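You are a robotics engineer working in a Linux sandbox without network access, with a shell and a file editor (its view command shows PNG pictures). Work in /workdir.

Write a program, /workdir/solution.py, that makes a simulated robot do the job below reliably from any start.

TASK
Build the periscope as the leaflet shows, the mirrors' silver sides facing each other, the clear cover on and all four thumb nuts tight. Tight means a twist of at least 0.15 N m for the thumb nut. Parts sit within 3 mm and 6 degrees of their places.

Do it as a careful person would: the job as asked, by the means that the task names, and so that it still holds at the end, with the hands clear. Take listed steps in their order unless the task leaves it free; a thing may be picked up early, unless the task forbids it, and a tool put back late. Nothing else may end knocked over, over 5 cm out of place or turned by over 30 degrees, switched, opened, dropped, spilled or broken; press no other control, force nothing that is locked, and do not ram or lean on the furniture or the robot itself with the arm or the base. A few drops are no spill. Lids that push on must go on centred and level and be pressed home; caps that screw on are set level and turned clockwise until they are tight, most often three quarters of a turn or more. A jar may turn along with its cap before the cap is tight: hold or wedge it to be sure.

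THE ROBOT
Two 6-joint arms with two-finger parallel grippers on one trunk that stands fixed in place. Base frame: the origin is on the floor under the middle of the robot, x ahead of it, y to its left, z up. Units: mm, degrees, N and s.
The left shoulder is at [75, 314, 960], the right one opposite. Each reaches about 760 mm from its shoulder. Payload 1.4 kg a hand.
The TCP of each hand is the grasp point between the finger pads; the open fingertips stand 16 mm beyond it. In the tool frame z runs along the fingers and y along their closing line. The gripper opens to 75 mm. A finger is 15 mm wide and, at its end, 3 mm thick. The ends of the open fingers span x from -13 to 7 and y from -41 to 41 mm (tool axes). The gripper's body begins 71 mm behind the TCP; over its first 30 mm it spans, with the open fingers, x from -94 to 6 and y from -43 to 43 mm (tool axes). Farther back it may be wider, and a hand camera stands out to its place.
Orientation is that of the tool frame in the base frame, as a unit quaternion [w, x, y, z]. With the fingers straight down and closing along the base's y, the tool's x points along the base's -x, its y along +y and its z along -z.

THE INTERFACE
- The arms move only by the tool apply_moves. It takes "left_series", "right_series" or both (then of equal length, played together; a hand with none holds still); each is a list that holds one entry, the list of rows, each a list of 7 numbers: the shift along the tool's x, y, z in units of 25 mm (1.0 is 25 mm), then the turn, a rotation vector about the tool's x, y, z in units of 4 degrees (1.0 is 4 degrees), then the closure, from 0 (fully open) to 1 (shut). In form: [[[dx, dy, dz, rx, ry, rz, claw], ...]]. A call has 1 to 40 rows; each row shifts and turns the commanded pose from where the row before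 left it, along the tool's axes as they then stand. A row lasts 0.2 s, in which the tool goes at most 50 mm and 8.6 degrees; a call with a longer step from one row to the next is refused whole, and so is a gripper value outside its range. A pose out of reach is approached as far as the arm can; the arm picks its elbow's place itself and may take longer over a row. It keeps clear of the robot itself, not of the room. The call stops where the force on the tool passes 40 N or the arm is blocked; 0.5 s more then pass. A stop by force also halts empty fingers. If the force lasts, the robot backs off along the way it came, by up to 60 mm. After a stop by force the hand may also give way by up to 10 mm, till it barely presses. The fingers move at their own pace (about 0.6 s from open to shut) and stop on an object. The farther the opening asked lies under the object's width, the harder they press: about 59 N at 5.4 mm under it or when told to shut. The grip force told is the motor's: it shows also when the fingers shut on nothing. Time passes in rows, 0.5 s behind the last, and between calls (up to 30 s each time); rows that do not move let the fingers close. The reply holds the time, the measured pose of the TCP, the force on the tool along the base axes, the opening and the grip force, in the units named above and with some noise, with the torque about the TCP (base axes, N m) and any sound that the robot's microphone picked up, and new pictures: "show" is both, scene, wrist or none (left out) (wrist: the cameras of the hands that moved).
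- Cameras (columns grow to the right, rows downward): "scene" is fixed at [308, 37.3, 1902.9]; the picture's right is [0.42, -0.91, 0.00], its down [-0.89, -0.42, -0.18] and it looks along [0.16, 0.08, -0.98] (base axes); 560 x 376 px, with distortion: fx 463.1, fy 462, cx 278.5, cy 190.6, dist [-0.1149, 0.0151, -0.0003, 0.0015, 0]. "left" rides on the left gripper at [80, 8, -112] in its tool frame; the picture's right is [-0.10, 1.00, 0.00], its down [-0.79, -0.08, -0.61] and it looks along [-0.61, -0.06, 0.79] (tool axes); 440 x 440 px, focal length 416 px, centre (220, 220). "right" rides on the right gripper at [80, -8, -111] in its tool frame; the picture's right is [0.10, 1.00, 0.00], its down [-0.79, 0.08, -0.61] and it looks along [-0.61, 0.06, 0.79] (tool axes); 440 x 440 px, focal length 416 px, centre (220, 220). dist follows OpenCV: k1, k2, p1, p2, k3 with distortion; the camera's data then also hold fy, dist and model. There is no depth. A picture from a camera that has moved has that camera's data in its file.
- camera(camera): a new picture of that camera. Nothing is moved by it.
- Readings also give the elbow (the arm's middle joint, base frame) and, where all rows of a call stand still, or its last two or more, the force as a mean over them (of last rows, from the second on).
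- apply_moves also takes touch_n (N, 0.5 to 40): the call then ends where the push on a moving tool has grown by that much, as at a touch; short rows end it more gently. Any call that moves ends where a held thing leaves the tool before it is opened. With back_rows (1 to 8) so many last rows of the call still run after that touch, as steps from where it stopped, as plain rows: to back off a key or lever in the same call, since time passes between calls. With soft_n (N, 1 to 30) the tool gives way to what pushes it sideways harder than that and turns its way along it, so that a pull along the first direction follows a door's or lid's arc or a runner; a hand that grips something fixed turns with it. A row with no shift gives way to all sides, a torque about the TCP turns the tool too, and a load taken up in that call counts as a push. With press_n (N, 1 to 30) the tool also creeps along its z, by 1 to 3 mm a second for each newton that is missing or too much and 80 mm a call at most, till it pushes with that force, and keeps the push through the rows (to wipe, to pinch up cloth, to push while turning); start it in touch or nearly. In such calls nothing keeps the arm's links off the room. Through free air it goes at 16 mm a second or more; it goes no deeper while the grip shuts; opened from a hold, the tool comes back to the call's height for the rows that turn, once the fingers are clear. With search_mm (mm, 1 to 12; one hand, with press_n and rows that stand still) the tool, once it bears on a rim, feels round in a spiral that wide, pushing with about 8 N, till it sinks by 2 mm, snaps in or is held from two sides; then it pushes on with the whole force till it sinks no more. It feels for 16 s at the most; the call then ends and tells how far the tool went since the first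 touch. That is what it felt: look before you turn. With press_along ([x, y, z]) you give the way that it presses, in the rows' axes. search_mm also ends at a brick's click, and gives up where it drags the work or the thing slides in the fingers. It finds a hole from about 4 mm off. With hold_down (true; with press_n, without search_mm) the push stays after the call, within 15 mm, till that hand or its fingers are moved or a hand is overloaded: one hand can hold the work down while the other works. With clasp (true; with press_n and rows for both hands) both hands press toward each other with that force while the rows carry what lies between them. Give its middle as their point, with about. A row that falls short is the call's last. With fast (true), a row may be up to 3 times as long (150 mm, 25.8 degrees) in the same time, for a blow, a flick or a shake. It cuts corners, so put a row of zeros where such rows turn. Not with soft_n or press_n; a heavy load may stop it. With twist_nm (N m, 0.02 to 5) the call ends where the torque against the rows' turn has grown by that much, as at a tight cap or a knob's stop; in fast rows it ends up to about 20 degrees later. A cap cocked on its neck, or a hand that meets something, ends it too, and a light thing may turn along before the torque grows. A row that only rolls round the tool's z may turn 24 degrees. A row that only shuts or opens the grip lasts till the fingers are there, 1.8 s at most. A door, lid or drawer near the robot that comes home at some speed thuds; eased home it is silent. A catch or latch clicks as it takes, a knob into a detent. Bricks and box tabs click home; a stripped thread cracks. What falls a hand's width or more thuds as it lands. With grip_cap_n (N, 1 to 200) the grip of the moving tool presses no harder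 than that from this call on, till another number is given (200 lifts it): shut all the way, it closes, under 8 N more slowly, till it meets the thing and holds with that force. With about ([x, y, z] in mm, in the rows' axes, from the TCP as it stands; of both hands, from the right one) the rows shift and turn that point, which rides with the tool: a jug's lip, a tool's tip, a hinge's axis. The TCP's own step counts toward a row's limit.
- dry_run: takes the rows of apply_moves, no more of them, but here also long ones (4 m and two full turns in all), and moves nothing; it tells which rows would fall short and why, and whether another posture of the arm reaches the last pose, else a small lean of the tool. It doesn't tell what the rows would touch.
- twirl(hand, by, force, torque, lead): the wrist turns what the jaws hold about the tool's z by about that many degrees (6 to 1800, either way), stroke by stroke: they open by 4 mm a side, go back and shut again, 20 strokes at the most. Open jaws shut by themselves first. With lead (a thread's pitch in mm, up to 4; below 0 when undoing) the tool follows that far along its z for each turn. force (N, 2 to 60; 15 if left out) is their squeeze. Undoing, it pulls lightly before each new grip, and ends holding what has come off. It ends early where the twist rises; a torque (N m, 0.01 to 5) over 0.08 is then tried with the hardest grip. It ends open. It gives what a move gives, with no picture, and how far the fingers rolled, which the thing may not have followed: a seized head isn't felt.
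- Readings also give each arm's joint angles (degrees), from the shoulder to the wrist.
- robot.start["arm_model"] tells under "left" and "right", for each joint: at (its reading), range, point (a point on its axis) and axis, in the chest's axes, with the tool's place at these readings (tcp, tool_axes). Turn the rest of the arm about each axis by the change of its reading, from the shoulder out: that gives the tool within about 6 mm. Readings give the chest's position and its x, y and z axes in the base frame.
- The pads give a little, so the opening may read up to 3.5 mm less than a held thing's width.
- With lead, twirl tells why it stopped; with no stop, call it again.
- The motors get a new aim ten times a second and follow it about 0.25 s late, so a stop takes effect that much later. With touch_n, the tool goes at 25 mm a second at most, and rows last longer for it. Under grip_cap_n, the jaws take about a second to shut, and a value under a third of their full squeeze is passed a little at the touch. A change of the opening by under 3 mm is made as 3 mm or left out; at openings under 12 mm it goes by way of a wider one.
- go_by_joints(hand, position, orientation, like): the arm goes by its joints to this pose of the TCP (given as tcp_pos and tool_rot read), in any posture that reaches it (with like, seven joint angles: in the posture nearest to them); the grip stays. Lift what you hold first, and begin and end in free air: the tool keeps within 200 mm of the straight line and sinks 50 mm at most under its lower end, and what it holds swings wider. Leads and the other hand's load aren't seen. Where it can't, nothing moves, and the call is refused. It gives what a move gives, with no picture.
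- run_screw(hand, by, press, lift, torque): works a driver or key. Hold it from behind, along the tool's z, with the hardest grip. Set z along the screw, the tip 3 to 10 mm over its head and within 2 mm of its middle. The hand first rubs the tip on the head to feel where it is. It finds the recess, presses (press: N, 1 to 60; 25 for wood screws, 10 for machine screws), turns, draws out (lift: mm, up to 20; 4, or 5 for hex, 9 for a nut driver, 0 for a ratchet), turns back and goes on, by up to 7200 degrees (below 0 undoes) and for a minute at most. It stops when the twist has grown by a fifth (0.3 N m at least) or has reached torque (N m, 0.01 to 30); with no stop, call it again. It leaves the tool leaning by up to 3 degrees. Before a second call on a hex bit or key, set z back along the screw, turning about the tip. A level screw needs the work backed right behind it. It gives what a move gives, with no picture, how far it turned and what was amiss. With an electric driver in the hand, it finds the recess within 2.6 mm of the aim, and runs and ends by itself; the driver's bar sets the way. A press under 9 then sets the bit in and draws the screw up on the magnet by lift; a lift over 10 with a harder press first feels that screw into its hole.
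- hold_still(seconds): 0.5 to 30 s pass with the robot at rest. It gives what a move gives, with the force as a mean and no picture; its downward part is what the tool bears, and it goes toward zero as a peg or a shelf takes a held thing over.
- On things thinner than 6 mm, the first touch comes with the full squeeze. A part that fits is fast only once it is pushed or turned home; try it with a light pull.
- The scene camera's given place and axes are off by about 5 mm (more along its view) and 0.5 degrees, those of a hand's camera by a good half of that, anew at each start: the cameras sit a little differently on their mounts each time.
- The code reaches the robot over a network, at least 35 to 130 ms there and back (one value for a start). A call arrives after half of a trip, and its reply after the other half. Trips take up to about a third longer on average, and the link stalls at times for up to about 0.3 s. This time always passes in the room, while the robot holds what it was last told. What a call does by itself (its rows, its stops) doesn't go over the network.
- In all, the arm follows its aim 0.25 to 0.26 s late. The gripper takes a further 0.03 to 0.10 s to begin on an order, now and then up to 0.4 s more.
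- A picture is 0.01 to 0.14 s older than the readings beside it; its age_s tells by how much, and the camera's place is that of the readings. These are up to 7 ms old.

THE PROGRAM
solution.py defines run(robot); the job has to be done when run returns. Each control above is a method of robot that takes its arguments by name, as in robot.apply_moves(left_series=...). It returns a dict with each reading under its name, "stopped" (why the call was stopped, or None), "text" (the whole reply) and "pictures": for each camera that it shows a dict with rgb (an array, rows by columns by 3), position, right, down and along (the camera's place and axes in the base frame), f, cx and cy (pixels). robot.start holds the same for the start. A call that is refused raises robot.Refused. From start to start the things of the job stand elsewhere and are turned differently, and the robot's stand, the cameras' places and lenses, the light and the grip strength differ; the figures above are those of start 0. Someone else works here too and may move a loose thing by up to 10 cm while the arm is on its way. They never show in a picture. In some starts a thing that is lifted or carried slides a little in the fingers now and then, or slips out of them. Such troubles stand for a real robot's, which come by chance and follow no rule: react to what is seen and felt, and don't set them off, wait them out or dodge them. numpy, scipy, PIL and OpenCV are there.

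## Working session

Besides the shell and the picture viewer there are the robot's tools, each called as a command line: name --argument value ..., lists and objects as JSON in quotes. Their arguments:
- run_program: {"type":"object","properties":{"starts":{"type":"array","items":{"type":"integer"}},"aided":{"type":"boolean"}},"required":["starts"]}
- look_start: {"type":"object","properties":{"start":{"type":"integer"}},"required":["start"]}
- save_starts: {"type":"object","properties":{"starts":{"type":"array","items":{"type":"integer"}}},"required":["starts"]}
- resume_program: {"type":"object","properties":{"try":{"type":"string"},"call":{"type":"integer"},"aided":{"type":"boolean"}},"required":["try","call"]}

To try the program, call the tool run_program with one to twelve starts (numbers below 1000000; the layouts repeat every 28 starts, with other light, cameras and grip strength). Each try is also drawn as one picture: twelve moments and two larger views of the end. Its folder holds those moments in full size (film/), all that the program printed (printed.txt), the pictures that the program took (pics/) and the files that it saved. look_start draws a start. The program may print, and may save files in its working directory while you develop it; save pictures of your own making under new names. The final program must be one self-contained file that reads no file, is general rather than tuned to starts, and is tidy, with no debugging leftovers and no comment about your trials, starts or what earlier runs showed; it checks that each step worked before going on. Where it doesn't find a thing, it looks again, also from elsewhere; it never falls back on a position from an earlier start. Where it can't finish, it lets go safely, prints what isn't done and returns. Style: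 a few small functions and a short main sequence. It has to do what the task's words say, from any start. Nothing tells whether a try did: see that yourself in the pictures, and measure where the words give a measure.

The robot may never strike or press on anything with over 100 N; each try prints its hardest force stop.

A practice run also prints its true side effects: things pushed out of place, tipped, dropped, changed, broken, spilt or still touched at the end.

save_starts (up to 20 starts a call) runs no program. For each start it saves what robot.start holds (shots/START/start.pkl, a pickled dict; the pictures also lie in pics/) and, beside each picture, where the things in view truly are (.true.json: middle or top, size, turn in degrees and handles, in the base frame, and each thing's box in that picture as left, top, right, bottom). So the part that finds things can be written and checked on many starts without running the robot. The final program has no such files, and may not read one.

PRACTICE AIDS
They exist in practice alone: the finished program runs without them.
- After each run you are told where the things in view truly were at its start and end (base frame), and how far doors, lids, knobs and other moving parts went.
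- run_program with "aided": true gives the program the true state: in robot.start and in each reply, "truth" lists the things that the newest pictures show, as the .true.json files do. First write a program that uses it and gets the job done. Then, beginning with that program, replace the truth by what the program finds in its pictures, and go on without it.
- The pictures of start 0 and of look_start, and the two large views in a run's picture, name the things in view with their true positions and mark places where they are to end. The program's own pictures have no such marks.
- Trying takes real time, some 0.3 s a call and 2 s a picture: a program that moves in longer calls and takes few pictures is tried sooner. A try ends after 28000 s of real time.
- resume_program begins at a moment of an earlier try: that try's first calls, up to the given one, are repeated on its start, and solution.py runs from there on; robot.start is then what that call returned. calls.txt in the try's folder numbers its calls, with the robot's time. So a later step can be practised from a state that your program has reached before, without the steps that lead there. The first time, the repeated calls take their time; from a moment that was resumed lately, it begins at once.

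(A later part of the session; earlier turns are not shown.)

```bash
cd /workdir; cat src/e_parts.py src/f_nuts.py src/g_main.py
```

```text
# ---------------------------------------------------------------- walls, panes and mirrors

def part_ways(bench, groove):
    """Ways to fill a groove: the slot, and the tool's poses in the rack's and the board's frame."""
    kind, rack = GROOVES[groove][0], bench.rack
    ways = []
    for lean, slot, flip, half_turn in product((0, 10, 20), np.flatnonzero(rack.filled), (0, 180),
                                               (False, True)):
        if SLOTS[slot][0] == kind and bench.mirror_turned.get(slot, half_turn) == half_turn:
            ways.append((slot, rack.seat(slot) @ part_hold(flip, lean),
                         bench.board.seat(groove) @ part_hold(flip + 180 * half_turn, lean)))
    return ways


def slot_room(arm, rack_poses, T):
    return arm.room(rack_poses @ T, raised(rack_poses @ T, 20))


def groove_room(arm, board_poses, T):
    return arm.room(*[raised(board_poses @ T @ turn(y=pitch), height)
                      for pitch, height in product((5, -5), (0, 55))])


def can_fill(bench, grooves, poses, spare):
    """At which of these poses of the board the left arm can fill some grooves."""
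    good = np.ones(len(poses), bool)
    for groove in grooves:
        ways = part_ways(bench, groove)
        near = [way for way in ways if slot_room(bench.left, bench.rack.pose, way[1]) > 4]
        good &= np.max([groove_room(bench.left, poses, T) for _, _, T in near or ways], 0) > spare
    return good


def near_home(bench, poses, within):
    """At which of these poses the rack is near where it was found, and turned as it was."""
    return (norm(poses[:, :2, 3] - bench.home[:2], axis=1) < within) & (
        abs(wrap(bearing(poses[:, :2, 0].T) - bench.home[2])) < 5 + within / 20)


def plan_part(bench, groove):
    """Brings the board and the rack into reach, and chooses a way to fill a groove."""
    arm, rack, board = bench.left, bench.rack, bench.board
    empty = np.flatnonzero(np.logical_not(board.filled))
    if not all(part_ways(bench, k) for k in empty):
        raise Failed("a part is missing from the rack")
    bring(bench, board,
          lambda *at: can_fill(bench, empty, *at) & can_cover(bench, *at),
          lambda *at: can_fill(bench, empty, *at), lambda *at: can_fill(bench, [groove], *at))
    ways = [way for way in part_ways(bench, groove) if groove_room(arm, board.pose, way[2]) > 2]
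    bring(bench, rack, lambda poses, spare: near_home(bench, poses, 130 - 5 * spare) & (
        np.max([slot_room(arm, poses, T) for _, T, _ in ways], 0) > spare))
    return max(ways, key=lambda way: min(
        slot_room(arm, rack.pose, way[1]), groove_room(arm, board.pose, way[2]), 6))


def draw_out(bench, tray, k, T):
    """Takes the part out of slot k."""
    arm = choose(bench, bench.left)
    arm.claw = 0.4
    approach(bench, arm, tray, T, (100, 35))
    grasp(arm, tray.seen @ T, THICK, 30)
    tray.filled[k] = False
    bench.loosen(tray, 1.5)
    lift(arm, 100)


def insert(bench, tray, k, T):
    """Sets the held part into slot k, where the tool will have about pose T: one corner goes in
    first, slides to the slot's end, and the rest is lowered after it."""
    arm, kind, seat = bench.left, tray.slots[k][0], tray.seat(k)
    toward = -seat[:3, 3] if kind == "pane" else T[:3, 0]
    lead = np.sign(toward @ seat[:3, 0] + 1e-6)
    corner, hold = shift(lead * LENGTH[kind] / 2, 0, -HEIGHT / 2), inv(seat) @ T

    def tool(inset, aside, height, pitch):
        tilted = shift(-lead * inset, aside, height) @ turn(y=lead * pitch)
        return seat @ corner @ tilted @ inv(corner) @ hold

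    def go(*points):
        """Returns how high the corner then is above the slot's floor."""
        arm.move(*[tray.seen @ tool(*point) for point in points], step=2.5)
        say('  corner', points[-1], twist(inv(tray.seen @ seat @ corner) @ arm.pose @ inv(hold) @ corner), arm.force)
        return gap(tray.seen @ seat @ corner, arm.pose @ inv(hold) @ corner)[2]

    views = approach(bench, arm, tray, tool(6, 0, 0, 5), (100, 65, 22),
                     (inv(hold), part_half(kind) + 2))
    hold = in_hand(views, lambda eye: held_part_edges(kind, hold, eye), hold, masked=False)
    say('in hand', kind, twist(inv(T) @ seat @ hold))
    arm.settle(tray.seen @ tool(6, 0, 14, 5))
    bench.loosen(tray, 3)
    any(go((6, aside, 7.5, 5), (6, aside, 2, 5)) < SUNK - 2 for aside in (0, 7, -7, 14, -14))
    go((6, 0, 3.5, 5), (-5, 0, 3.5, 5), (-5, 0, 2.5, 0), (-4, 0, -3.5, 0))
    if gap(tray.seen @ seat @ hold, arm.pose)[2] > 3.5:
        arm.relax()
        leave(arm, 85)
        return False
    release(arm, 20, 95)
    tray.filled[k] = True
    return True


def stands_well(bench, groove, view):
    off, share = seating(view, bench.board, groove)
    say('seating', groove, off, share)
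    return share > 0.5 and abs(off[2]) < 2.5 and norm(off[3:]) < 4


def set_part(bench, groove):
    """Fills a groove from the rack, or sets the part that is in it anew."""
    arm, board = bench.left, bench.board
    if board.filled[groove]:
        holds = [board.seat(groove) @ part_hold(*way) for way in product((0, 180), (0, 10, 20))]
        bring(bench, board, lambda poses, spare: np.max(
            [groove_room(arm, poses, T) for T in holds], 0) > spare)
        pick = put = max(holds, key=lambda T: min(groove_room(arm, board.pose, T), 6))
        tray, slot = board, groove
    else:
        tray, (slot, pick, put) = bench.rack, plan_part(bench, groove)
    draw_out(bench, tray, slot, pick)
    try:
        if not any(insert(bench, board, groove, put) for _ in range(3)):
            raise Failed(f"the {GROOVES[groove][0]} does not go into its groove")
    except Failed:
        if arm.origin is not None:
            any(insert(bench, tray, slot, pick) for _ in range(3))
        raise
    arm.grip(75)
    view = arm.look()
    if not (bench.measure(view, board) and stands_well(bench, groove, view)):
        raise Failed(f"the {GROOVES[groove][0]} does not stand well")


def put_rack_back(bench):
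    bring(bench, bench.rack, lambda poses, spare: near_home(bench, poses, 45 - 6 * spare))


# ---------------------------------------------------------------- the cover

def cover_ways(bench):
    """Ways to carry the cover: the tool's poses in the cover's and in the board's frame."""
    ways = [(cover_hold(flip, lean), COVER_SEAT @ cover_hold(other, lean))
            for lean, flip, other in product((0, 10, 20, 30), (0, 180), (0, 180))]
    return [way for way in ways if bench.right.room(raised(bench.cover @ way[0], 15)) > 3] or ways


def can_cover(bench, poses, spare):
    """At which of these poses of the board the right arm can put the cover on."""
    return np.max([bench.right.room(raised(poses @ T, 25)) for _, T in cover_ways(bench)], 0) > spare


def lift_cover(bench, pick):
    """Takes the cover by its handle."""
    arm = choose(bench, bench.right)
    arm.travel(arm.above(bench.cover @ pick, 110))
    for height in (80, 30):
        arm.move(arm.above(bench.cover @ pick, height))
        cover, share = locate([arm.look()], cover_edges, bench.cover, [3, 3, 2, 1, 1, 1.5])
        if share < 0.5:
            leave(arm, 110 - height)
            raise Failed("the cover was not where it had been")
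        bench.cover = cover
    grasp(arm, cover @ pick, 2 * HANDLE[1], 50)
    lift(arm, 130)


def thread_on(bench, T, height):
    """Lowers the held thing from the studs' tips, so far above, until the tool has pose T.
    Where it is held up, the hand stirs it in growing circles."""
    arm, goal = bench.right, bench.board.seen @ T
    arm.settle(raised(goal, height + 3))
    bench.loosen(bench.board, 3)
    angles = np.radians(range(0, 361, 30))
    circle = np.c_[np.cos(angles), np.sin(angles), np.zeros((13, 3)), 0.4 * np.sin(2 * angles)]
    for radius in (0, 0, 3, 4, 6, 6, 8, 10):
        aim = raised(goal, max(height - 4, -1))
        arm.move(*[nudged(aim, radius * v) for v in circle[:1 + 12 * radius]], raised(aim, -4), step=3)
        height = gap(goal, arm.pose)[2]
        say('  thread', radius, gap(goal, arm.pose), arm.force, arm.reply['right_wrist_torque'])
        if height < 2:
            return True
    arm.relax()
    leave(arm, 60)
    return False


def fit_cover(bench):
    arm, board = bench.right, bench.board
    look_for_cover(bench)
    bring(bench, board, lambda *at: can_cover(bench, *at))
    pick, put = max(cover_ways(bench),
                    key=lambda way: min(arm.room(raised(board.pose @ way[1], 25)), 6))
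    lift_cover(bench, pick)
    hold = inv(COVER_SEAT) @ put
    for _ in range(3):
        views = approach(bench, arm, board, put, (90, 55, 28), (inv(hold) @ HANDLE_PLACE, HANDLE + 2))
        seen = in_hand(views, cover_edges, hold)
        say('in hand cover', twist(inv(hold) @ seen))
        if thread_on(bench, COVER_SEAT @ seen, STUD_TOP - COVER_SEAT[2, 3]):
            break
    else:
        raise Failed("the cover does not go over the studs")
    release(arm, 50, 80)
    arm.grip(75)
    view, board.covered = arm.look(), True
    if not bench.measure(view, board):
        view = find_tray(bench, arm, board)
    bench.cover, share = locate([view], cover_edges, board.seen @ COVER_SEAT, [2, 2, 4, 2, 2, 1])
    off = gap(board.seen @ COVER_SEAT, bench.cover)
    say('cover seat', off, share)
    if share > 0.5 and (off[2] > 3 or norm(off[3:5]) > 2):
        board.covered = False
        raise Failed("the cover does not lie flat")


# ---------------------------------------------------------------- finding the loose nuts

def off_tray(tray, point):
    """How far a point lies outside a tray's outline; below zero inside."""
    return (abs(apply(inv(tray.pose), point)[:2]) - tray.half[:2]).max()


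def spots_in(bench, view):
    """Points where a view may show loose nuts, and their pixels."""
    spots = []
    for pixel in dark_spots(view):
        on_mat = off_tray(bench.mat, view.ground(pixel, TABLE + 16)) < 0
        point = view.ground(pixel, (bench.mat.top if on_mat else TABLE) + 10)
        if norm(point - bench.right.root) < 760 and min(
                off_tray(tray, point) for tray in (bench.board, bench.rack)) > 0:
            spots.append((point, pixel))
    return spots


def look_for_nuts(bench, everywhere):
    """Lists the spots that may be nuts: sure ones first, of these the ones on the cover's board."""
    arm, mat = choose(bench, bench.right), bench.mat
    arm.claw = 0.0
    views = [arm.look_at(mat.pose[:3, 3] + [x, y, 0], 340, aside) for x, y, aside in (
        (0, 0, 0), (150, -40, 0), (150, -150, 20), (0, -130, -20), (-80, -150, -30))]
    if sum(bench.measure(view, mat, anywhere=False) for view in views) < 2:
        if not bench.find_mat(views):
            look_for_mat(bench)
    if everywhere:
        views += sweep(bench, arm)
    points = [point for view in views for point, _ in spots_in(bench, view)]
    groups = []
    while points:
        near = max(([p for p in points if norm(p - q) < 22] for q in points), key=len)
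        points = [p for p in points if not any(p is q for q in near)]
        groups.append((np.median(near, axis=0), len(near)))
    groups.sort(key=lambda group: (group[1] < 2, off_tray(mat, group[0]) > 0, group[0][0]))
    bench.spots = [point for point, count in groups if count > 1 or everywhere]
    say('spots', [(p.round(), n) for p, n in groups])


def examine(bench, point):
    """The pose of the nut near a point, or None; also the other spots that are seen near it."""
    arm = choose(bench, bench.right)
    arm.claw, views = 0.0, []
    for distance, aside in ((230, 40), (185, 0)):
        views.append(arm.look_at(point, distance, aside, TABLE + 62))
        bench.measure(views[-1], bench.mat, anywhere=False)
        spots = sorted(spots_in(bench, views[-1]), key=lambda spot: norm(spot[0] - point))
        if not spots or norm(spots[0][0] - point) > 35:
            return None, []
        point, pixel = spots[0]
    beyond = off_tray(bench.mat, point)
    grounds = [bench.mat.top] * int(beyond < 12) + [TABLE] * int(beyond > -12)
    return find_nut(views, pixel, grounds), [other for other, _ in spots[1:]]


def next_nut(bench):
    for everywhere in (None, False, True):
        if everywhere is not None:
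            look_for_nuts(bench, everywhere)
        while bench.spots:
            nut, others = examine(bench, bench.spots.pop(0))
            if nut is not None:
                return nut, others
    raise Failed("no loose nut is to be seen")


# ---------------------------------------------------------------- picking a nut up

NUT_OPENING, LEANS = 40, np.arange(-38, 45, 2)


def obstacles(bench, others):
    """The periscope and the other nuts, as blocks."""
    blocks = [(raised(bench.board.pose, 80), bench.board.half, 5)]
    return blocks + [(raised(pose(point), 14), np.zeros(2), 16) for point in others + bench.spots]


def steps_left(tilt):
    """About how many more grips a nut needs that is let go at this tilt."""
    return np.interp(tilt, [0, 20, 21, 67, 68, 90, 108, 109, 159, 160, 180],
                     [1, 1.5, 9, 9, 2.5, 2, 2.5, 9, 9, 3.5, 3])


def nut_grips(nut):
    """Grips by the rim or the faces: the nut's frame, the tool's pose, the width, and the share
    of the nut's side that the pads cover."""
    rim = [(nut @ turn(z=angle), 1, 0.0, 2 * NUT_BODY[0]) for angle in range(0, 360, 10)]
    faces = [(nut, 2, -2.5, NUT_BODY[2] - NUT_COLLAR[1])]
    touched = {1: np.outer(np.linspace(-6, 6, 9), UP), 2: np.pad(ring(np.array([4, 4]), 4), ((0, 0), (0, 1)))}
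    ways = np.array([turn(y=-lean) @ shift(x, 0, depth - TIP)
                     for lean, x, depth in product(range(-36, 55, 4), (-2, 1, 4), (1, 3.5, 6))])
    for (frame, axis, middle, width), sign in [*product(rim, [1]), *product(faces, (1, -1))]:
        closing = sign * frame[:3, axis]
        if abs(closing[2]) < 0.45:
            down = unit(closing * closing[2] - UP)
            tools = pose(apply(frame, UP * middle), np.c_[np.cross(closing, down), closing, down]) @ ways
            x, _, z = np.moveaxis(apply(inv(tools) @ frame, touched[axis]), -1, 0)
            shares = ((z < TIP - 1) & (x < 4.8) & (x > 0.89 * (z - TIP) - 4.3)).mean(1)
            yield from ((frame, T, width, share) for T, share in zip(tools, shares) if share > 0.4)


def choose_grip(bench, nut, others):
    """The grip that takes a nut safely and furthest toward standing flat side up.

    Returns the nut's frame, the tool's pose in it, the width, and the lean at which to set it down:
    None if it is fit for a stud as it is."""
    frames, tools, widths, shares = map(np.array, zip(*nut_grips(nut)))
    known = max(apply(bench.mat.pose, corners(bench.mat.half))[:, 0].max() + 10, nut[0, 3] + 30)
    blocks = obstacles(bench, others) + [
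        bench.mat.block, (shift(z=TABLE), np.full(2, 2000), 0),
        (shift(known + 500, 0, TABLE + 90), np.array([500, 2000]), 0)]
    room = bench.right.room(tools, raised(tools, 10))
    clear = np.full(len(tools), -9.0)
    clear[room > 0] = clearance(apply(tools[room > 0], hand_outline(NUT_OPENING)), blocks)
    holds = inv(frames) @ tools
    ups = holds[:, 2, :3] @ np.array([facing(0, lean)[2, :3] for lean in LEANS]).T
    steps = steps_left(np.degrees(np.arccos(np.clip(ups, -1, 1))))
    ready = (nut[2, 2] > 0.999) & (abs(tools[:, 2, 1]) < 0.05) & (tools[:, 2, 0] < 0.1)
    cost = np.where(ready, abs(tools[:, 2, 0]), steps.min(1))
    merit = (np.minimum(room, 4) + 5 * np.minimum(room - 1, 0) + np.minimum(clear, 3)
             + 4 * np.minimum(clear - 1.5, 0) + 4 * shares - 3 * abs(tools[:, 2, 1]) - 3 * cost)
    k = merit.argmax()
    say('grip', 'tilt %.0f' % np.degrees(np.arccos(min(nut[2, 2], 1))), nut[:3, 3], 'az %.0f lean %.0f side %.0f' % (bearing(-tools[k, :, 0]), -np.degrees(np.arcsin(tools[k, 2, 0])), np.degrees(np.arcsin(tools[k, 2, 1]))), 'room %.1f clear %.1f share %.2f cost %.2f w %.0f' % (room[k], clear[k], shares[k], cost[k], widths[k]), None if ready[k] else LEANS[steps[k].argmin()])
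    if room[k] < 0 or clear[k] < -3:
        raise Failed("a nut lies where the hand cannot take it")
    return frames[k], holds[k], widths[k], None if ready[k] else LEANS[steps[k].argmin()]


def take_nut(bench, nut, hold, width):
    arm = bench.right
    arm.travel(arm.above(nut @ hold @ shift(z=-30), 25))
    arm.move(nut @ hold @ shift(z=-30))
    view = arm.look()
    bench.measure(view, bench.mat, anywhere=False)
    seen, share = locate([view], nut_edges, slid(view, nut_edges, nut), [3, 3, 3, 2, 2, 0.01])
    say('nut again', gap(nut, seen), share)
    if share < 0.5:
        leave(arm, 60)
        raise Failed("the nut was not where it had been")
    nut = pose(view.ground(view.pixels(inv(view.camera), seen[:3, 3]), (nut + seen)[2, 3] / 2), nut[:3, :3])
    grasp(arm, nut @ hold, width, NUT_OPENING)
    lift(arm, 75)


def work_place(bench, others):
    """An upright pose on the cover's board where the hand has room to lean both ways."""
    places = np.array([pose(apply(bench.mat.pose, [x, y, 0])) @ turn(z=azimuth) for x, y, azimuth
                       in product(range(-90, 91, 30), range(-60, 61, 30), range(-120, 121, 15))])
    tools = [raised(places, 12) @ facing(0, lean) @ shift(z=4 - TIP) for lean in (LEANS[0], 0, LEANS[-1])]
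    blocks = obstacles(bench, others)
    clear = np.min([clearance(apply(T, hand_outline(NUT_OPENING)), blocks) for T in tools], axis=0)
    room = bench.right.room(*tools, *[raised(T, 40) for T in tools])
    merit = np.minimum(np.minimum(room, clear / 2), 8) - places[:, 0, 3] / 200
    k = merit.argmax()
    say('work place', places[k, :3, 3], bearing(places[k, :, 0]), room[k], clear[k])
    return places[k]


def set_down(bench, hold, lean, others):
    """Sets the held nut on the cover's board with the hand at some lean; returns where."""
    arm, place = bench.right, work_place(bench, others)
    tool = place @ facing(0, lean)
    nut = tool @ inv(hold)
    point = place[:3, 3] + UP * rest_height(np.degrees(np.arccos(np.clip(nut[2, 2], -1, 1))))
    tool = shift(*(point - nut[:3, 3])) @ tool
    arm.travel(arm.above(tool, 60))
    arm.settle(raised(tool, 5), 0.8, 2)
    arm.move(raised(tool, -1), step=3)
    say('set down', gap(tool, arm.pose), arm.force)
    arm.origin = None
    arm.grip(NUT_OPENING)
    arm.move(tool @ shift(z=-25), arm.above(tool @ shift(z=-25), 40))
    return point


def fetch_nut(bench):
    """Takes a nut, turning it flat side up first; returns the tool's pose in its frame."""
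    nut, others = next_nut(bench)
    for _ in range(7):
        frame, hold, width, lean = choose_grip(bench, nut, others)
        take_nut(bench, frame, hold, width)
        if lean is None:
            return hold
        nut, others = examine(bench, set_down(bench, hold, lean, others))
        if nut is None:
            break
    raise Failed("the nut could not be turned flat side up")


# ---------------------------------------------------------------- screwing the nuts on

STROKE, NUT_LOOSE, NUT_HOME = 70, 71.0, 65.5
NUT_GRIP, NUT_TWIST = 25, 0.25


def over_stud(arm, board_poses, stud, swing):
    """The hand's pose for turning a nut, swung from the arm's own direction."""
    point = apply(board_poses @ shift(*stud), [UP * (NUT_HOME + 12)])[..., 0, :]
    azimuth = bearing(np.moveaxis(point - arm.root, -1, 0)) + swing
    return level(np.stack([point[..., 0], point[..., 1], azimuth], -1), point[..., 2]) @ facing(0)


def stud_room(arm, board_poses, stud):
    return arm.room(*[raised(over_stud(arm, board_poses, stud, swing), 12)
                      for swing in (-STROKE, 0, STROKE)])


def reach_stud(bench, studs):
    """One of these studs that the right hand can work on; the board is moved if there is none."""
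    def rooms(poses):
        return np.sort([stud_room(bench.right, poses, stud) for stud in studs], axis=0)

    if rooms(bench.board.pose)[-1] < 2.5:
        bring(bench, bench.board, lambda poses, spare: rooms(poses)[-2:][0] > spare,
              lambda poses, spare: rooms(poses)[-1] > spare)
    return max(studs, key=lambda stud: stud_room(bench.right, bench.board.pose, stud))


def start_nut(bench, stud):
    """Fetches a nut and sets it on a stud."""
    arm, board = bench.right, bench.board
    hold = fetch_nut(bench)
    for _ in range(3):
        seats = np.array([shift(*stud, NUT_LOOSE) @ turn(z=angle) for angle in range(0, 360, 15)])
        tools = board.pose @ seats @ hold
        clear = clearance(apply(tools, hand_outline(NUT_OPENING)), [
            (board.pose @ COVER_SEAT @ raised(HANDLE_PLACE, HANDLE[2]), HANDLE, 0)])
        seat = seats[np.minimum(arm.room(tools, raised(tools, 15)), clear).argmax()]
        views = approach(bench, arm, board, seat @ hold, (60, 35, 16), (inv(hold), np.full(3, 14)))
        seen = in_hand(views, nut_edges, hold)
        say('in hand nut', twist(inv(hold) @ seen))
        if thread_on(bench, seat @ seen, STUD_TOP - NUT_COLLAR[1] - NUT_LOOSE):
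            release(arm, NUT_OPENING, 40)
            board.nuts[stud] = False
            return
    raise Failed("the nut does not go onto its stud")


def nut_height(bench, view, stud):
    """How high the nut on a stud stands above the board, or None if there is none."""
    seat = bench.board.seen @ shift(*stud, (NUT_LOOSE + NUT_HOME) / 2)
    nut, share = locate([view], nut_edges, seat, [0.4, 0.4, 4, 1, 1, 0.01], (14, 9, 6))
    say('nut height', (inv(bench.board.seen) @ nut)[:3, 3], share, nut[:2,3], bench.board.place)
    return (inv(bench.board.seen) @ nut)[2, 3] if share > 0.5 else None


def stroke(arm, way):
    """Turns a nut along a way and goes back; tells whether it held against the twist at once."""
    if not 2 * NUT_BODY[0] - 3.5 < arm.grip(0, NUT_GRIP) < 2 * NUT_BODY[0] + 1.5:
        raise Failed("the grip missed the nut")
    stopped = arm.move(*raised(way, -2.5), twist_nm=NUT_TWIST)["stopped"]
    reached = int(np.argmin([norm(gap(T, arm.pose)[3:]) for T in way]))
    say('stroke', reached, gap(way[reached], arm.pose), arm.opening, arm.reply['right_wrist_torque'], arm.force)
    arm.grip(36)
    arm.move(*way[reached::-1])
    return "torque" in (stopped or "") and reached < len(way) / 2


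def tighten(bench, stud):
    """Turns the nut on a stud down until it has held twice and is seen to bear on the cover."""
    arm, board = choose(bench, bench.right), bench.board
    arm.claw, holds = 1 - NUT_OPENING / 75, 0
    start = inv(board.pose) @ over_stud(arm, board.pose, stud, STROKE)
    view = approach(bench, arm, board, start, (45, 15))[-1]
    way = np.array([over_stud(arm, board.seen, stud, swing)
                    for swing in np.linspace(STROKE, -STROKE, 22)])
    for count in range(1, 28):
        if view is not None:
            height = nut_height(bench, view, stud)
            if height is None:
                del board.nuts[stud]
                raise Failed("the nut is not on its stud")
            if holds >= 2 and height < NUT_HOME + 1.5:
                board.nuts[stud] = True
                return leave(arm, 60)
        if count == 1:
            arm.settle(way[0])
        holds = holds + 1 if stroke(arm, way) else 0
        view = arm.look() if holds >= 2 or count % 3 == 0 else None
        bench.loosen(board, 2)
        if view is not None and not (bench.measure(view, board, anywhere=False) and norm(
                gap(way[0], over_stud(arm, board.seen, stud, STROKE))[:2]) < 5):
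            raise Failed("the board has moved")
    raise Failed("the nut does not get tight")


def fit_nut(bench):
    board = bench.board
    loose = [stud for stud, tight in board.nuts.items() if not tight]
    stud = reach_stud(bench, loose or [stud for stud in STUDS if stud not in board.nuts])
    if not loose:
        start_nut(bench, stud)
    tighten(bench, stud)


# ---------------------------------------------------------------- the job

def clear_hand(arm):
    """Puts back what a hand carries, opens it and lifts it away from the work."""
    arm.command = arm.reading
    if arm.origin is not None:
        leave(arm, max(arm.origin[2, 3] + 130 - arm.pose[2, 3], 1))
        arm.travel(arm.above(arm.origin, 130))
        arm.move(*[arm.above(arm.origin, height) for height in (90, 50, 15, 0)], step=10)
        arm.origin = None
    if arm.pose[2, 3] < 900:
        arm.grip(min(arm.opening + 14, 75))
        leave(arm, 910 - arm.pose[2, 3])
    arm.grip(75)


def attempt(bench, step, *details):
    """Does a step, starting it anew a few times if need be; tells whether it worked."""
    for _ in range(5):
        try:
            step(bench, *details)
            return True
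        except (Failed, bench.robot.Refused) as trouble:
            print(f"{step.__name__}: {trouble}")
            say('FAILED', step.__name__, details, trouble)
        for arm in (bench.left, bench.right):
            with suppress(Failed, bench.robot.Refused):
                clear_hand(arm)
    return False


def job():
    parts = [(f"the {GROOVES[k][0]} in groove {k + 1}", set_part, k) for k in range(len(GROOVES))]
    return [("finding the things", survey), *parts[:4], ("the rack in its place", put_rack_back),
            *parts[4:], ("the cover", fit_cover),
            *[(f"thumb nut {k + 1}", fit_nut) for k in range(len(STUDS))]]


def run(robot):
    bench, steps = Bench(robot), job()
    while steps and attempt(bench, *steps[0][1:]):
        say('DONE', steps.pop(0)[0])
        keep(bench, steps)
    for arm in (bench.left, bench.right):
        with suppress(Failed, robot.Refused):
            rest(arm)
    print("Not done: " + "; ".join(step[0] for step in steps) if steps else "The periscope is built.")
```

```bash
cd /workdir; cat src/b_see.py
```

```text
# ---------------------------------------------------------------- pictures

def sample(image, pixels):
    """Values of an image at any array of pixel positions; NaN outside it."""
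    flat = np.asarray(pixels, np.float32).reshape(-1, 2)
    padded = np.pad(flat, ((0, -len(flat) % 1024 + 1024), (0, 0))).reshape(-1, 1024, 2)
    values = cv2.remap(image, padded, None, cv2.INTER_LINEAR, borderValue=(np.nan,) * 4)
    return values.reshape(-1, *image.shape[2:])[:len(flat)].reshape(
        pixels.shape[:-1] + image.shape[2:])


def traits(rgb):
    """How much each colour looks like each kind of thing; a step of 1 is a clear difference."""
    r, g, b = np.moveaxis(rgb, -1, 0)
    total = r + g + b + 30
    light = np.log(total) / 0.25
    return np.stack([-light, light, (r - b) / total / 0.05, (r + g - 2 * b) / total / 0.15,
                     (g - r) / total / 0.08, (b - r) / total / 0.05, (r - g) / total / 0.1,
                     (b - r) / total / 0.03], -1)


TRAIT = {name: k for k, name in enumerate(
    ("dark", "light", "wood", "end wall", "long wall", "pane", "mirror", "steel"))}


class View:
    """A hand camera's picture, with the arm's state at that moment."""

    def __init__(self, arm, picture):
        self.arm, self.bent, self.opening = arm, arm.bent, arm.opening
        self.rgb = picture["rgb"].astype(np.float32) * arm.balance
        self.f, self.centre = picture["f"], np.array([picture["cx"], picture["cy"]]) - 0.5
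        self.clear = self.rgb.copy()
        self.clear[self.hand_mask()] = np.nan

    @property
    def camera(self):
        return self.arm.chain(self.bent + self.arm.offsets)[0] @ self.arm.mount

    def pixels(self, T, points):
        """Where points lie in the picture, T being their frame as the camera sees it."""
        seen = apply(T, points)
        return seen[..., :2] / np.maximum(seen[..., 2:], 1) * self.f + self.centre

    def ground(self, pixel, z):
        """The point at height z that a pixel shows."""
        camera = self.camera
        ray = camera[:3, :3] @ np.r_[(pixel - self.centre) / self.f, 1]
        return camera[:3, 3] + ray * (z - camera[2, 3]) / min(ray[2], -0.05)

    def hand_mask(self):
        mask = np.zeros(self.rgb.shape[:2], np.uint8)
        pieces = [corners([50, 90, 6]) + [-40, 0, -64]]
        root = [[6, 32, -71], [6, -1, -71], [-85, -1, -71]]
        for side in (1, -1):
            for points in (np.r_[FINGER_BACK[:2], FINGER_PAD, root[1:]],
                           np.r_[FINGER_BACK[1:], FINGER_PAD[2:], root]):
                pieces.append((points + [0, self.opening / 2, 0]) * [1, side, 1])
        for points in pieces:
            outline = self.pixels(inv(self.arm.mount), points).round().astype(np.int32)
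            cv2.fillConvexPoly(mask, cv2.convexHull(outline), 1)
        return cv2.dilate(mask, np.ones((5, 5), np.uint8)) > 0

    def balance(self):
        """Gains that give the commonest light colour, the table's, its usual hue."""
        seen = self.clear[~np.isnan(self.clear[..., 0])] + 1
        seen = seen[(seen.sum(1) > 0.8 * np.median(seen.sum(1))) & (seen.max(1) < 250)]
        hues, bins = np.log(seen[:, ::2] / seen[:, 1:2]), np.arange(-0.3, 0.3, 0.005)
        counts = cv2.GaussianBlur(np.histogram2d(*hues.T, bins)[0], (0, 0), 2)
        red, blue = bins[list(np.unravel_index(counts.argmax(), counts.shape))]
        return np.exp([0.05 - red, 0, -0.125 - blue], dtype=np.float32)

    def from_above(self, image, z, grid, tip=0):
        """An image of this view redrawn on a level grid at height z."""
        points = np.dstack([grid, np.full(grid.shape[:2], z)])
        return np.nan_to_num(sample(image, self.pixels(inv(self.camera @ turn(x=tip)), points)))


class Edges:
    """Points along a model's edges: direction, outward side, the trait inside, and precision."""

    def __init__(self):
        self.rows = np.zeros((0, 11))

    def add(self, a, b, outward, trait, blur=1.0, spacing=4.0):
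        a, b = np.asarray(a, float), np.asarray(b, float)
        length = norm(b - a)
        inset = min(2.0, 0.3 * length) / length
        shares = np.linspace(inset, 1 - inset, max(3, int(length / spacing)))
        self.put(a + np.outer(shares, b - a), unit(b - a), outward, trait, blur)

    def put(self, points, along, outward, trait, blur=1.0):
        rows = np.zeros((len(points), 11))
        rows[:, :3], rows[:, 3:6], rows[:, 6:9] = points, along, outward
        rows[:, 9:] = TRAIT[trait], blur
        self.rows = np.r_[self.rows, rows]

    def add_circle(self, radius, z, trait, blur=1.0, count=36, bulge=0):
        angles = np.radians(np.arange(count) * 360 / count)
        out = np.c_[np.cos(angles), np.sin(angles), 0 * angles]
        self.put(out * radius + UP * z, np.cross(UP, out), unit(out + UP * bulge), trait, blur)

    def add_box(self, T, half, eye, trait, blur=1.0, rounded=0.0, floor=False, spacing=4.0):
        """The outline of a box as it is seen from eye."""
        eye, core = apply(inv(T), eye), np.array(half) - rounded
        for k, i, j in ((0, 1, 2), (1, 2, 0), (2, 0, 1)):
            for si, sj in product((1, -1), repeat=2):
                middle, along = np.zeros(3), np.eye(3)[k] * core[k]
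                middle[i], middle[j] = si * core[i], sj * core[j]
                both_or_none = (si * eye[i] > core[i]) == (sj * eye[j] > core[j])
                if both_or_none or (middle[2] < 0 and not floor):
                    continue
                out = unit(np.cross(along, middle - eye))
                out *= np.sign(out @ middle)
                a, b = apply(T, middle + out * rounded + [along, -along])
                self.add(a, b, T[:3, :3] @ out, trait, blur, spacing)

    def hide(self, T, half, eye):
        """Drops the points that lie behind a box."""
        eye, points = apply(inv(T), eye), apply(inv(T), self.rows[:, :3])
        ways = points - eye + 1e-9
        ends = np.sort([(-np.array(half) - eye) / ways, (half - eye) / ways], axis=0)
        enter, leave = ends[0].max(1), ends[1].min(1)
        outside = (abs(points) > half).any(1)
        self.rows = self.rows[~((enter < leave) & (enter < 1) & (leave > 0) & outside)]

    def drawn(self, view, T):
        """Pixel positions and outward normals."""
        points, along, outward = self.rows[:, :3], self.rows[:, 3:6], self.rows[:, 6:9]
        at = view.pixels(T, points)
        normal = unit((view.pixels(T, points + along) - at)[:, ::-1] * [-1, 1])
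        side = ((view.pixels(T, points + outward) - at) * normal).sum(1, keepdims=True)
        return at, normal * np.where(side < 0, -1, 1)

    def own_trait(self, rgb):
        kinds = self.rows[:, 9].astype(int)
        return traits(rgb)[np.arange(len(kinds)), ..., kinds]

    def contrast(self, image, at, normal):
        """How well each point parts inside from outside; at may hold many trials per point."""
        step = normal[:, None] * 2.5
        inside, outside = (self.own_trait(sample(image, at + s)) for s in (-step, step))
        return np.nan_to_num(np.clip(inside - outside, -0.5, 1.5))

    def best_shift(self, view, T, reach):
        """The shift in pixels that best lays the edges on the picture's."""
        at, normal = self.drawn(view, T)
        trials = np.array(list(product(np.arange(-reach, reach + 0.1, 2), repeat=2)))
        score = self.contrast(view.clear, at[:, None] + trials, normal).sum(0)
        return trials[(score * (1 - norm(trials, axis=1) / 100)).argmax()]

    def seek(self, image, at, normal, reach):
        """The picture's edge across each point, whether there is one, and whether it is in view."""
        steps = np.arange(-reach - 2, reach + 2.01, 0.5)
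        line = at[:, None] + normal[:, None] * steps[:, None]
        beside = normal[:, None, ::-1] * [-1, 1]
        rgb = sum(sample(image, line + beside * k) for k in (-1, 0, 1)) / 3
        trait = self.own_trait(rgb)
        fall = np.nan_to_num(trait[:, :-8] - trait[:, 8:])
        slope = np.nan_to_num(norm(rgb[:, 2:] - rgb[:, :-2], axis=2))
        before, peak, after = slope[:, 2:-4], slope[:, 3:-3], slope[:, 4:-2]
        merit = np.sqrt(peak) * np.clip(fall, 0, 2) * (peak >= before) * (peak >= after)
        best = np.arange(len(at)), (merit * np.exp(-0.5 * (steps[4:-4] / reach) ** 2)).argmax(1)
        a, b, c = before[best], peak[best], after[best]
        offset = steps[4:-4][best[1]] + 0.25 * (a - c) / np.minimum(a - 2 * b + c, -1e-6)
        in_view = ~np.isnan(trait[:, len(steps) // 2 + np.array([-4, 4])]).any(1)
        return at + normal * offset[:, None], (fall[best] > 0.6) & (merit[best] > 0), in_view


def fit(view, edges, frame, mean, spread, reaches, start=None, image=None):
    """Moves the parameters of frame(v) until the edges lie on the picture's.

    Returns them, their covariance, and how many points agree out of how many in view."""
    image = view.clear if image is None else image
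    v, prior = np.array(mean if start is None else start, float), inv(spread)
    if not len(edges.rows):
        return v, spread, 0, 0
    points, blur = edges.rows[:, :3], edges.rows[:, 10]
    for reach in reaches:
        at, normal = edges.drawn(view, frame(v))
        found, good, in_view = edges.seek(image, at, normal, reach)

        def misses(v):
            return ((view.pixels(frame(v), points) - found) * normal).sum(1) * good

        J = np.array([misses(v + d) - misses(v) for d in np.eye(len(v)) * 0.01]).T * 100
        miss = misses(v)
        for _ in range(4):
            weight = good / (1 + (miss / (reach / 3)) ** 2) ** 2 / (0.8 * blur) ** 2
            information = J.T @ (J * weight[:, None]) + prior
            step = -np.linalg.solve(information, J.T @ (weight * miss) + prior @ (v - mean))
            v, miss = v + step, miss + J @ step
    return v, inv(information), int((good & in_view & (abs(miss) < 1.3)).sum()), int(in_view.sum())


# ---------------------------------------------------------------- the board and the rack

def part_half(kind):
    return np.array([LENGTH[kind], THICK, HEIGHT]) / 2


class Tray:
    """A wooden plate on the table.  Its frame lies in the middle of its top."""

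    def __init__(self, name, place, size, slots=(), filled=False, studs=()):
        self.name, self.place, self.slots, self.studs = name, place, slots, studs
        self.half, self.top = np.array(size) / 2, TABLE + size[2]
        self.filled, self.covered, self.nuts = [filled] * len(slots), False, {}
        self.seen = None

    @property
    def pose(self):
        return level(self.place, self.top)

    @property
    def block(self):
        return self.pose, self.half, 0

    def seat(self, k):
        """The pose of the part that stands in slot k, in the tray's frame."""
        _, x, y, angle = self.slots[k]
        return shift(x, y, HEIGHT / 2 - SUNK) @ turn(z=angle)

    def solids(self):
        """The boxes that stand on the tray: pose and half sizes."""
        boxes = [(self.seat(k), part_half(slot[0]))
                 for k, slot in enumerate(self.slots) if self.filled[k]]
        boxes += [(shift(*stud, STUD_TOP / 2), np.array([3, 3, STUD_TOP / 2])) for stud in self.studs]
        boxes += [(shift(*stud, 66), np.array([12, 12, 12])) for stud in self.nuts]
        return boxes + [(COVER_SEAT @ HANDLE_PLACE, HANDLE)] * self.covered

    def edges(self, eye):
        edges = Edges()
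        for k, (kind, x, y, angle) in enumerate(self.slots):
            if self.filled[k]:
                half = part_half(kind) - UP * SUNK / 2
                edges.add_box(raised(self.seat(k), SUNK / 2), half, eye, kind, 2.0, rounded=1.0)
            else:
                rim = shift(x, y) @ turn(z=angle)
                for a, b, out in rectangle(rim, part_half(kind) + 0.55):
                    edges.add(a, b, out, "dark")
        edges.add_box(shift(z=-self.half[2]), self.half, eye, "wood", 2.0, floor=True,
                      spacing=6 if self.slots else 3)
        for x, y in self.studs:
            foot = np.array([x, y, 0.0])
            across = unit(np.cross(foot - eye, UP))
            for out in (across, -across):
                edges.add(foot + out * 3 + UP * 6, foot + out * 3 + UP * 62, out, "steel")
        for T, half in self.solids():
            edges.hide(T, half + 1.0, eye)
        return edges

    def layers(self):
        """For a search from above: (trait, height, points that should show it)."""
        layers = {}
        for k, (kind, x, y, angle) in enumerate(self.slots):
            line = np.outer(np.arange(3 - LENGTH[kind] / 2, LENGTH[kind] / 2, 4), [1, 0, 0])
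            keys = [(kind, 44), (kind, 30)] if self.filled[k] else [("dark", 0)]
            for key in keys:
                layers.setdefault(key, []).extend(apply(self.seat(k), line)[:, :2])
        if self.covered:
            layers["handle", 78] = np.concatenate([ring(HANDLE - inset) for inset in (3, 7)])
        if not self.slots:
            layers = {("wood", 0): ring(self.half - 9), ("table", 0): ring(self.half + 12)}
        return [(trait, self.top + z, np.array(points)) for (trait, z), points in layers.items()]


def rectangle(T, half):
    """The four sides of a rectangle: both ends and the outward direction."""
    ends = apply(T, corners([*half[:2], 0])[[0, 4, 6, 2]])
    return [(a, b, unit(np.cross(b - a, T[:3, 2]))) for a, b in zip(ends, np.roll(ends, -1, 0))]


def ring(half, spacing=5):
    """Points (x, y) around a rectangle."""
    return np.concatenate([np.linspace(a, b, int(norm(b - a) / spacing) + 1, endpoint=False)
                           for a, b, _ in rectangle(np.eye(4), half)])[:, :2]


def likeness(view, kind):
    """An image that is near 1 where the picture shows a kind of thing and 0 elsewhere."""
    dark, _, wood, yellow, green, _, red, _ = np.moveaxis(
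        traits(cv2.GaussianBlur(view.rgb, (0, 0), 0.8)), -1, 0)
    around = traits(cv2.morphologyEx(view.rgb, cv2.MORPH_CLOSE, np.ones((23, 23), np.uint8)))
    signs = {
        "dark": [(dark - around[..., TRAIT["dark"]]) / 2, around[..., TRAIT["wood"]] - 1],
        "end wall": [2 * (yellow - 3.2), red < 1.4],
        "long wall": [2 * (green - 0.6), red < 1.4],
        "mirror": [2 * (red - 1.7)],
        "pane": [0 * red],
        "wood": [2 * (wood - 1.3), 4 * (1.2 - red)],
        "table": [2 * (1.7 - wood)],
        "handle": [6 * (red - 0.68), 3.4 - yellow],
        "not handle": [6 * (0.85 - red)]}[kind]
    image = np.prod(np.clip(signs, 0, 1), axis=0) * ~np.isnan(view.clear[..., 0])
    return image.astype(np.float32)


def search(views, layers, period, tips=(0,), away=(), cell=4.0):
    """The likeliest places (x, y, yaw) of a pattern in some views, each with the camera's tip."""
    middle = np.mean([view.ground(view.centre, TRAY_TOP)[:2] for view in views], axis=0)
    grid = np.dstack(np.meshgrid(*[np.arange(-80, 81) * cell] * 2)) + middle
    images = {kind: [likeness(view, kind) for view in views] for kind, _, _ in layers}
    reach = int(max(norm(points, axis=1).max() for _, _, points in layers) / cell) + 1
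    found = []
    for tip in tips:
        plans = [cv2.GaussianBlur(np.max([view.from_above(image, z, grid, tip) for view, image
                                          in zip(views, images[kind])], axis=0), (0, 0), 1.0)
                 for kind, z, _ in layers]
        for yaw in range(-period // 2, period // 2, 4):
            score = 0
            for plan, (_, _, points) in zip(plans, layers):
                kernel = np.zeros((2 * reach + 1,) * 2, np.float32)
                cells = (points @ turn(z=yaw)[:2, :2].T / cell).round().astype(int) + reach
                np.add.at(kernel, (cells[:, 1], cells[:, 0]), 1)
                score = score + cv2.filter2D(plan, -1, kernel, borderType=cv2.BORDER_CONSTANT)
            for tray in away:
                score[norm(grid - tray.place[:2], axis=2) < 150] = 0
            best = np.unravel_index(score.argmax(), score.shape)
            found.append((score[best], np.r_[grid[best], yaw], tip))
    guesses = []
    for _, place, tip in sorted(found, key=lambda f: -f[0]):
        if all(norm(place - other) > 10 or tip != other_tip for other, other_tip in guesses):
            guesses.append((place, tip))
    return guesses[:6]


class Bench:
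    """Both arms' errors and the places of the board and the rack, estimated together."""

    def __init__(self, robot):
        self.robot, self.state = robot, np.zeros(33)
        arm_spread = [1.5, 3, 3, 4, 2.5, 3, 2.5, 2.5, 2.5, 0.2, 0.2, 0.2]
        self.spread = np.diag(np.r_[arm_spread * 2, [100, 100, 50] * 3] ** 2)
        self.left = Arm(robot, "left", self.state[:12])
        self.right = Arm(robot, "right", self.state[12:24])
        self.board = Tray("board", self.state[24:27], (262, 120, 17), GROOVES, False, STUDS)
        self.rack = Tray("rack", self.state[27:30], (260, 210, 17), SLOTS, True)
        self.mat = Tray("cover's board", self.state[30:], (270, 210, 12))
        self.span = {self.left: np.arange(12), self.right: np.arange(12, 24),
                     self.board: np.arange(24, 27), self.rack: np.arange(27, 30),
                     self.mat: np.arange(30, 33)}
        self.cover, self.pulled, self.mirror_turned, self.spots = None, np.zeros(3), {}, []
        for arm in (self.left, self.right):
            self.tie_offsets(arm)

    @property
    def home(self):
        """Where the rack would be if the robot had not moved it."""
        return self.rack.place - self.pulled

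    def tie_offsets(self, arm):
        """Amid its workspace an arm's offsets turn the tool but hardly shift it."""
        T = pose(arm.root + [300, 0, -80]) @ facing(0)
        q, span = arm.solve(T)[0], self.span[arm][:6]
        _, axes, points = arm.chain(q)
        J = np.radians(np.cross(axes, T[:3, 3] - points)).T / 3.0
        spread = inv(inv(self.spread[np.ix_(span, span)]) + J.T @ J)
        self.absorb(span, -spread @ J.T @ J @ arm.sag(q), spread)

    def loosen(self, tray, by):
        """Allows for the tray having moved by about so many mm."""
        span = self.span[tray]
        self.spread[span, span] += np.square([by, by, by / 2])

    def absorb(self, span, values, spread):
        """Takes over a new estimate of a part of the state."""
        before = self.spread[np.ix_(span, span)]
        gain = self.spread[:, span] @ inv(before)
        self.state += gain @ (values - self.state[span])
        self.spread += gain @ (spread - before) @ gain.T

    def find_mount(self, view):
        """Measures where the camera sits on the hand, from the outline of the open fingers."""
        arm, edges = view.arm, Edges()
        for side, (line, outward) in product((1, -1), ((FINGER_BACK, 1), (FINGER_PAD, -1))):
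            line = (line + [0, view.opening / 2, 0]) * [1, side, 1]
            for a, b in zip(line, line[1:]):
                edges.add(a, b, [0, outward * side, 0], "dark", 0.8, spacing=2)
        given, span = inv(arm.given_mount), self.span[arm][6:]
        trials = np.array(list(product(np.arange(-8, 8.1), repeat=3)))
        at = view.pixels(given, edges.rows[:, None, :3] - trials @ given[:3, :3])
        best = trials[edges.contrast(view.rgb, at, edges.drawn(view, given)[1]).sum(0).argmax()]
        v, spread, agree, seen = fit(
            view, edges, lambda v: inv(arm.given_mount @ untwist(v)), self.state[span],
            self.spread[np.ix_(span, span)], (5, 3, 2), np.r_[best, 0, 0, 0], view.rgb)
        if agree > 0.8 * seen:
            self.absorb(span, v, spread)
        return agree > 0.8 * seen

    def register(self, view, tray, held=None, guess=None):
        """Fits a tray to a view; returns the number of agreeing points and a way to accept it."""
        arm = view.arm
        span = np.r_[self.span[arm], self.span[tray]]
        place, tip = (tray.place.copy(), 0) if guess is None else guess
        mean = np.r_[self.state[span[:12]], place, np.zeros(6)]
        spread = np.diag(np.r_[np.zeros(15), np.repeat([0.8, 0.25], 3) ** 2])
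        spread[:15, :15] = self.spread[np.ix_(span, span)]
        if guess is not None:
            spread[12:15, 12:15] += np.diag([100, 100, 50]) ** 2

        def frame(v):
            tool = arm.chain(view.bent + v[:6])[0] @ untwist(v[15:])
            return inv(tool @ arm.given_mount @ untwist(v[6:12])) @ level(v[12:15], tray.top)

        def model(v):
            camera = inv(frame(v))
            edges = tray.edges(camera[:3, 3])
            if held is not None:
                edges.hide(camera @ inv(arm.mount) @ held[0], held[1], camera[:3, 3])
            return edges

        def toward(T, v):
            """The likeliest parameters near v that give the tray pose T in the camera."""
            for _ in range(2):
                back = inv(frame(v))
                J = np.array([twist(back @ frame(v + d)) for d in np.eye(21) * 0.01]).T * 100
                v = v + spread @ J.T @ inv(J @ spread @ J.T + 0.01 * np.eye(6)) @ twist(back @ T)
            return v

        v = toward(turn(x=-tip) @ frame(mean), mean) if tip else mean
        edges = model(v)
        aside = edges.best_shift(view, frame(v), 18) / view.f
        v = toward(shift(*aside * frame(v)[2, 3]) @ frame(v), v)
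        v = fit(view, edges, frame, mean, spread, (9, 6) if guess is None else (14, 9, 6), v)[0]
        v, after, agree, seen = fit(view, model(v), frame, mean, spread, (4, 3, 2), v)
        surprise = (v - mean) @ inv(spread) @ (v - mean)

        def accept():
            tray.place[:] = place
            self.spread[np.ix_(span, span)] = spread[:15, :15]
            self.absorb(span, v[:15], after[:15, :15])
            tray.seen = view.camera @ frame(v)

        enough = max(45, 0.4 * seen) if tray.covered or held else max(60, 0.55 * seen)
        return agree if agree > enough and surprise < 150 else 0, accept

    def measure(self, view, tray, held=None, anywhere=True):
        """Finds a tray in a view, first where it was, then anywhere."""
        results = [self.register(view, tray, held)] if tray.seen is not None else []
        if not results or not results[0][0] and anywhere:
            pitch = self.span[view.arm][1:4]
            unsure = self.spread[np.ix_(pitch, pitch)].sum() > 2
            guesses = search([view], tray.layers(), 360 if any(tray.filled) else 180,
                             (-6, -3, 0, 3, 6) if unsure else (0,))
            results = [self.register(view, tray, held, guess) for guess in guesses]
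        agree, accept = max(results, key=lambda result: result[0])
        if agree:
            accept()
        return agree > 0

    def find_mat(self, views):
        """Finds the cover's board, which a single view may not tell from other wood."""
        guesses = search(views, self.mat.layers(), 180, away=(self.board, self.rack))
        results = [[self.register(view, self.mat, guess=guess) for view in views] for guess in guesses]
        best = max(results, key=lambda result: sum(agree for agree, _ in result))
        if sum(agree > 0 for agree, _ in best) < 2:
            return False
        max(best, key=lambda result: result[0])[1]()
        for view in views:
            self.measure(view, self.mat, anywhere=False)
        return True
```

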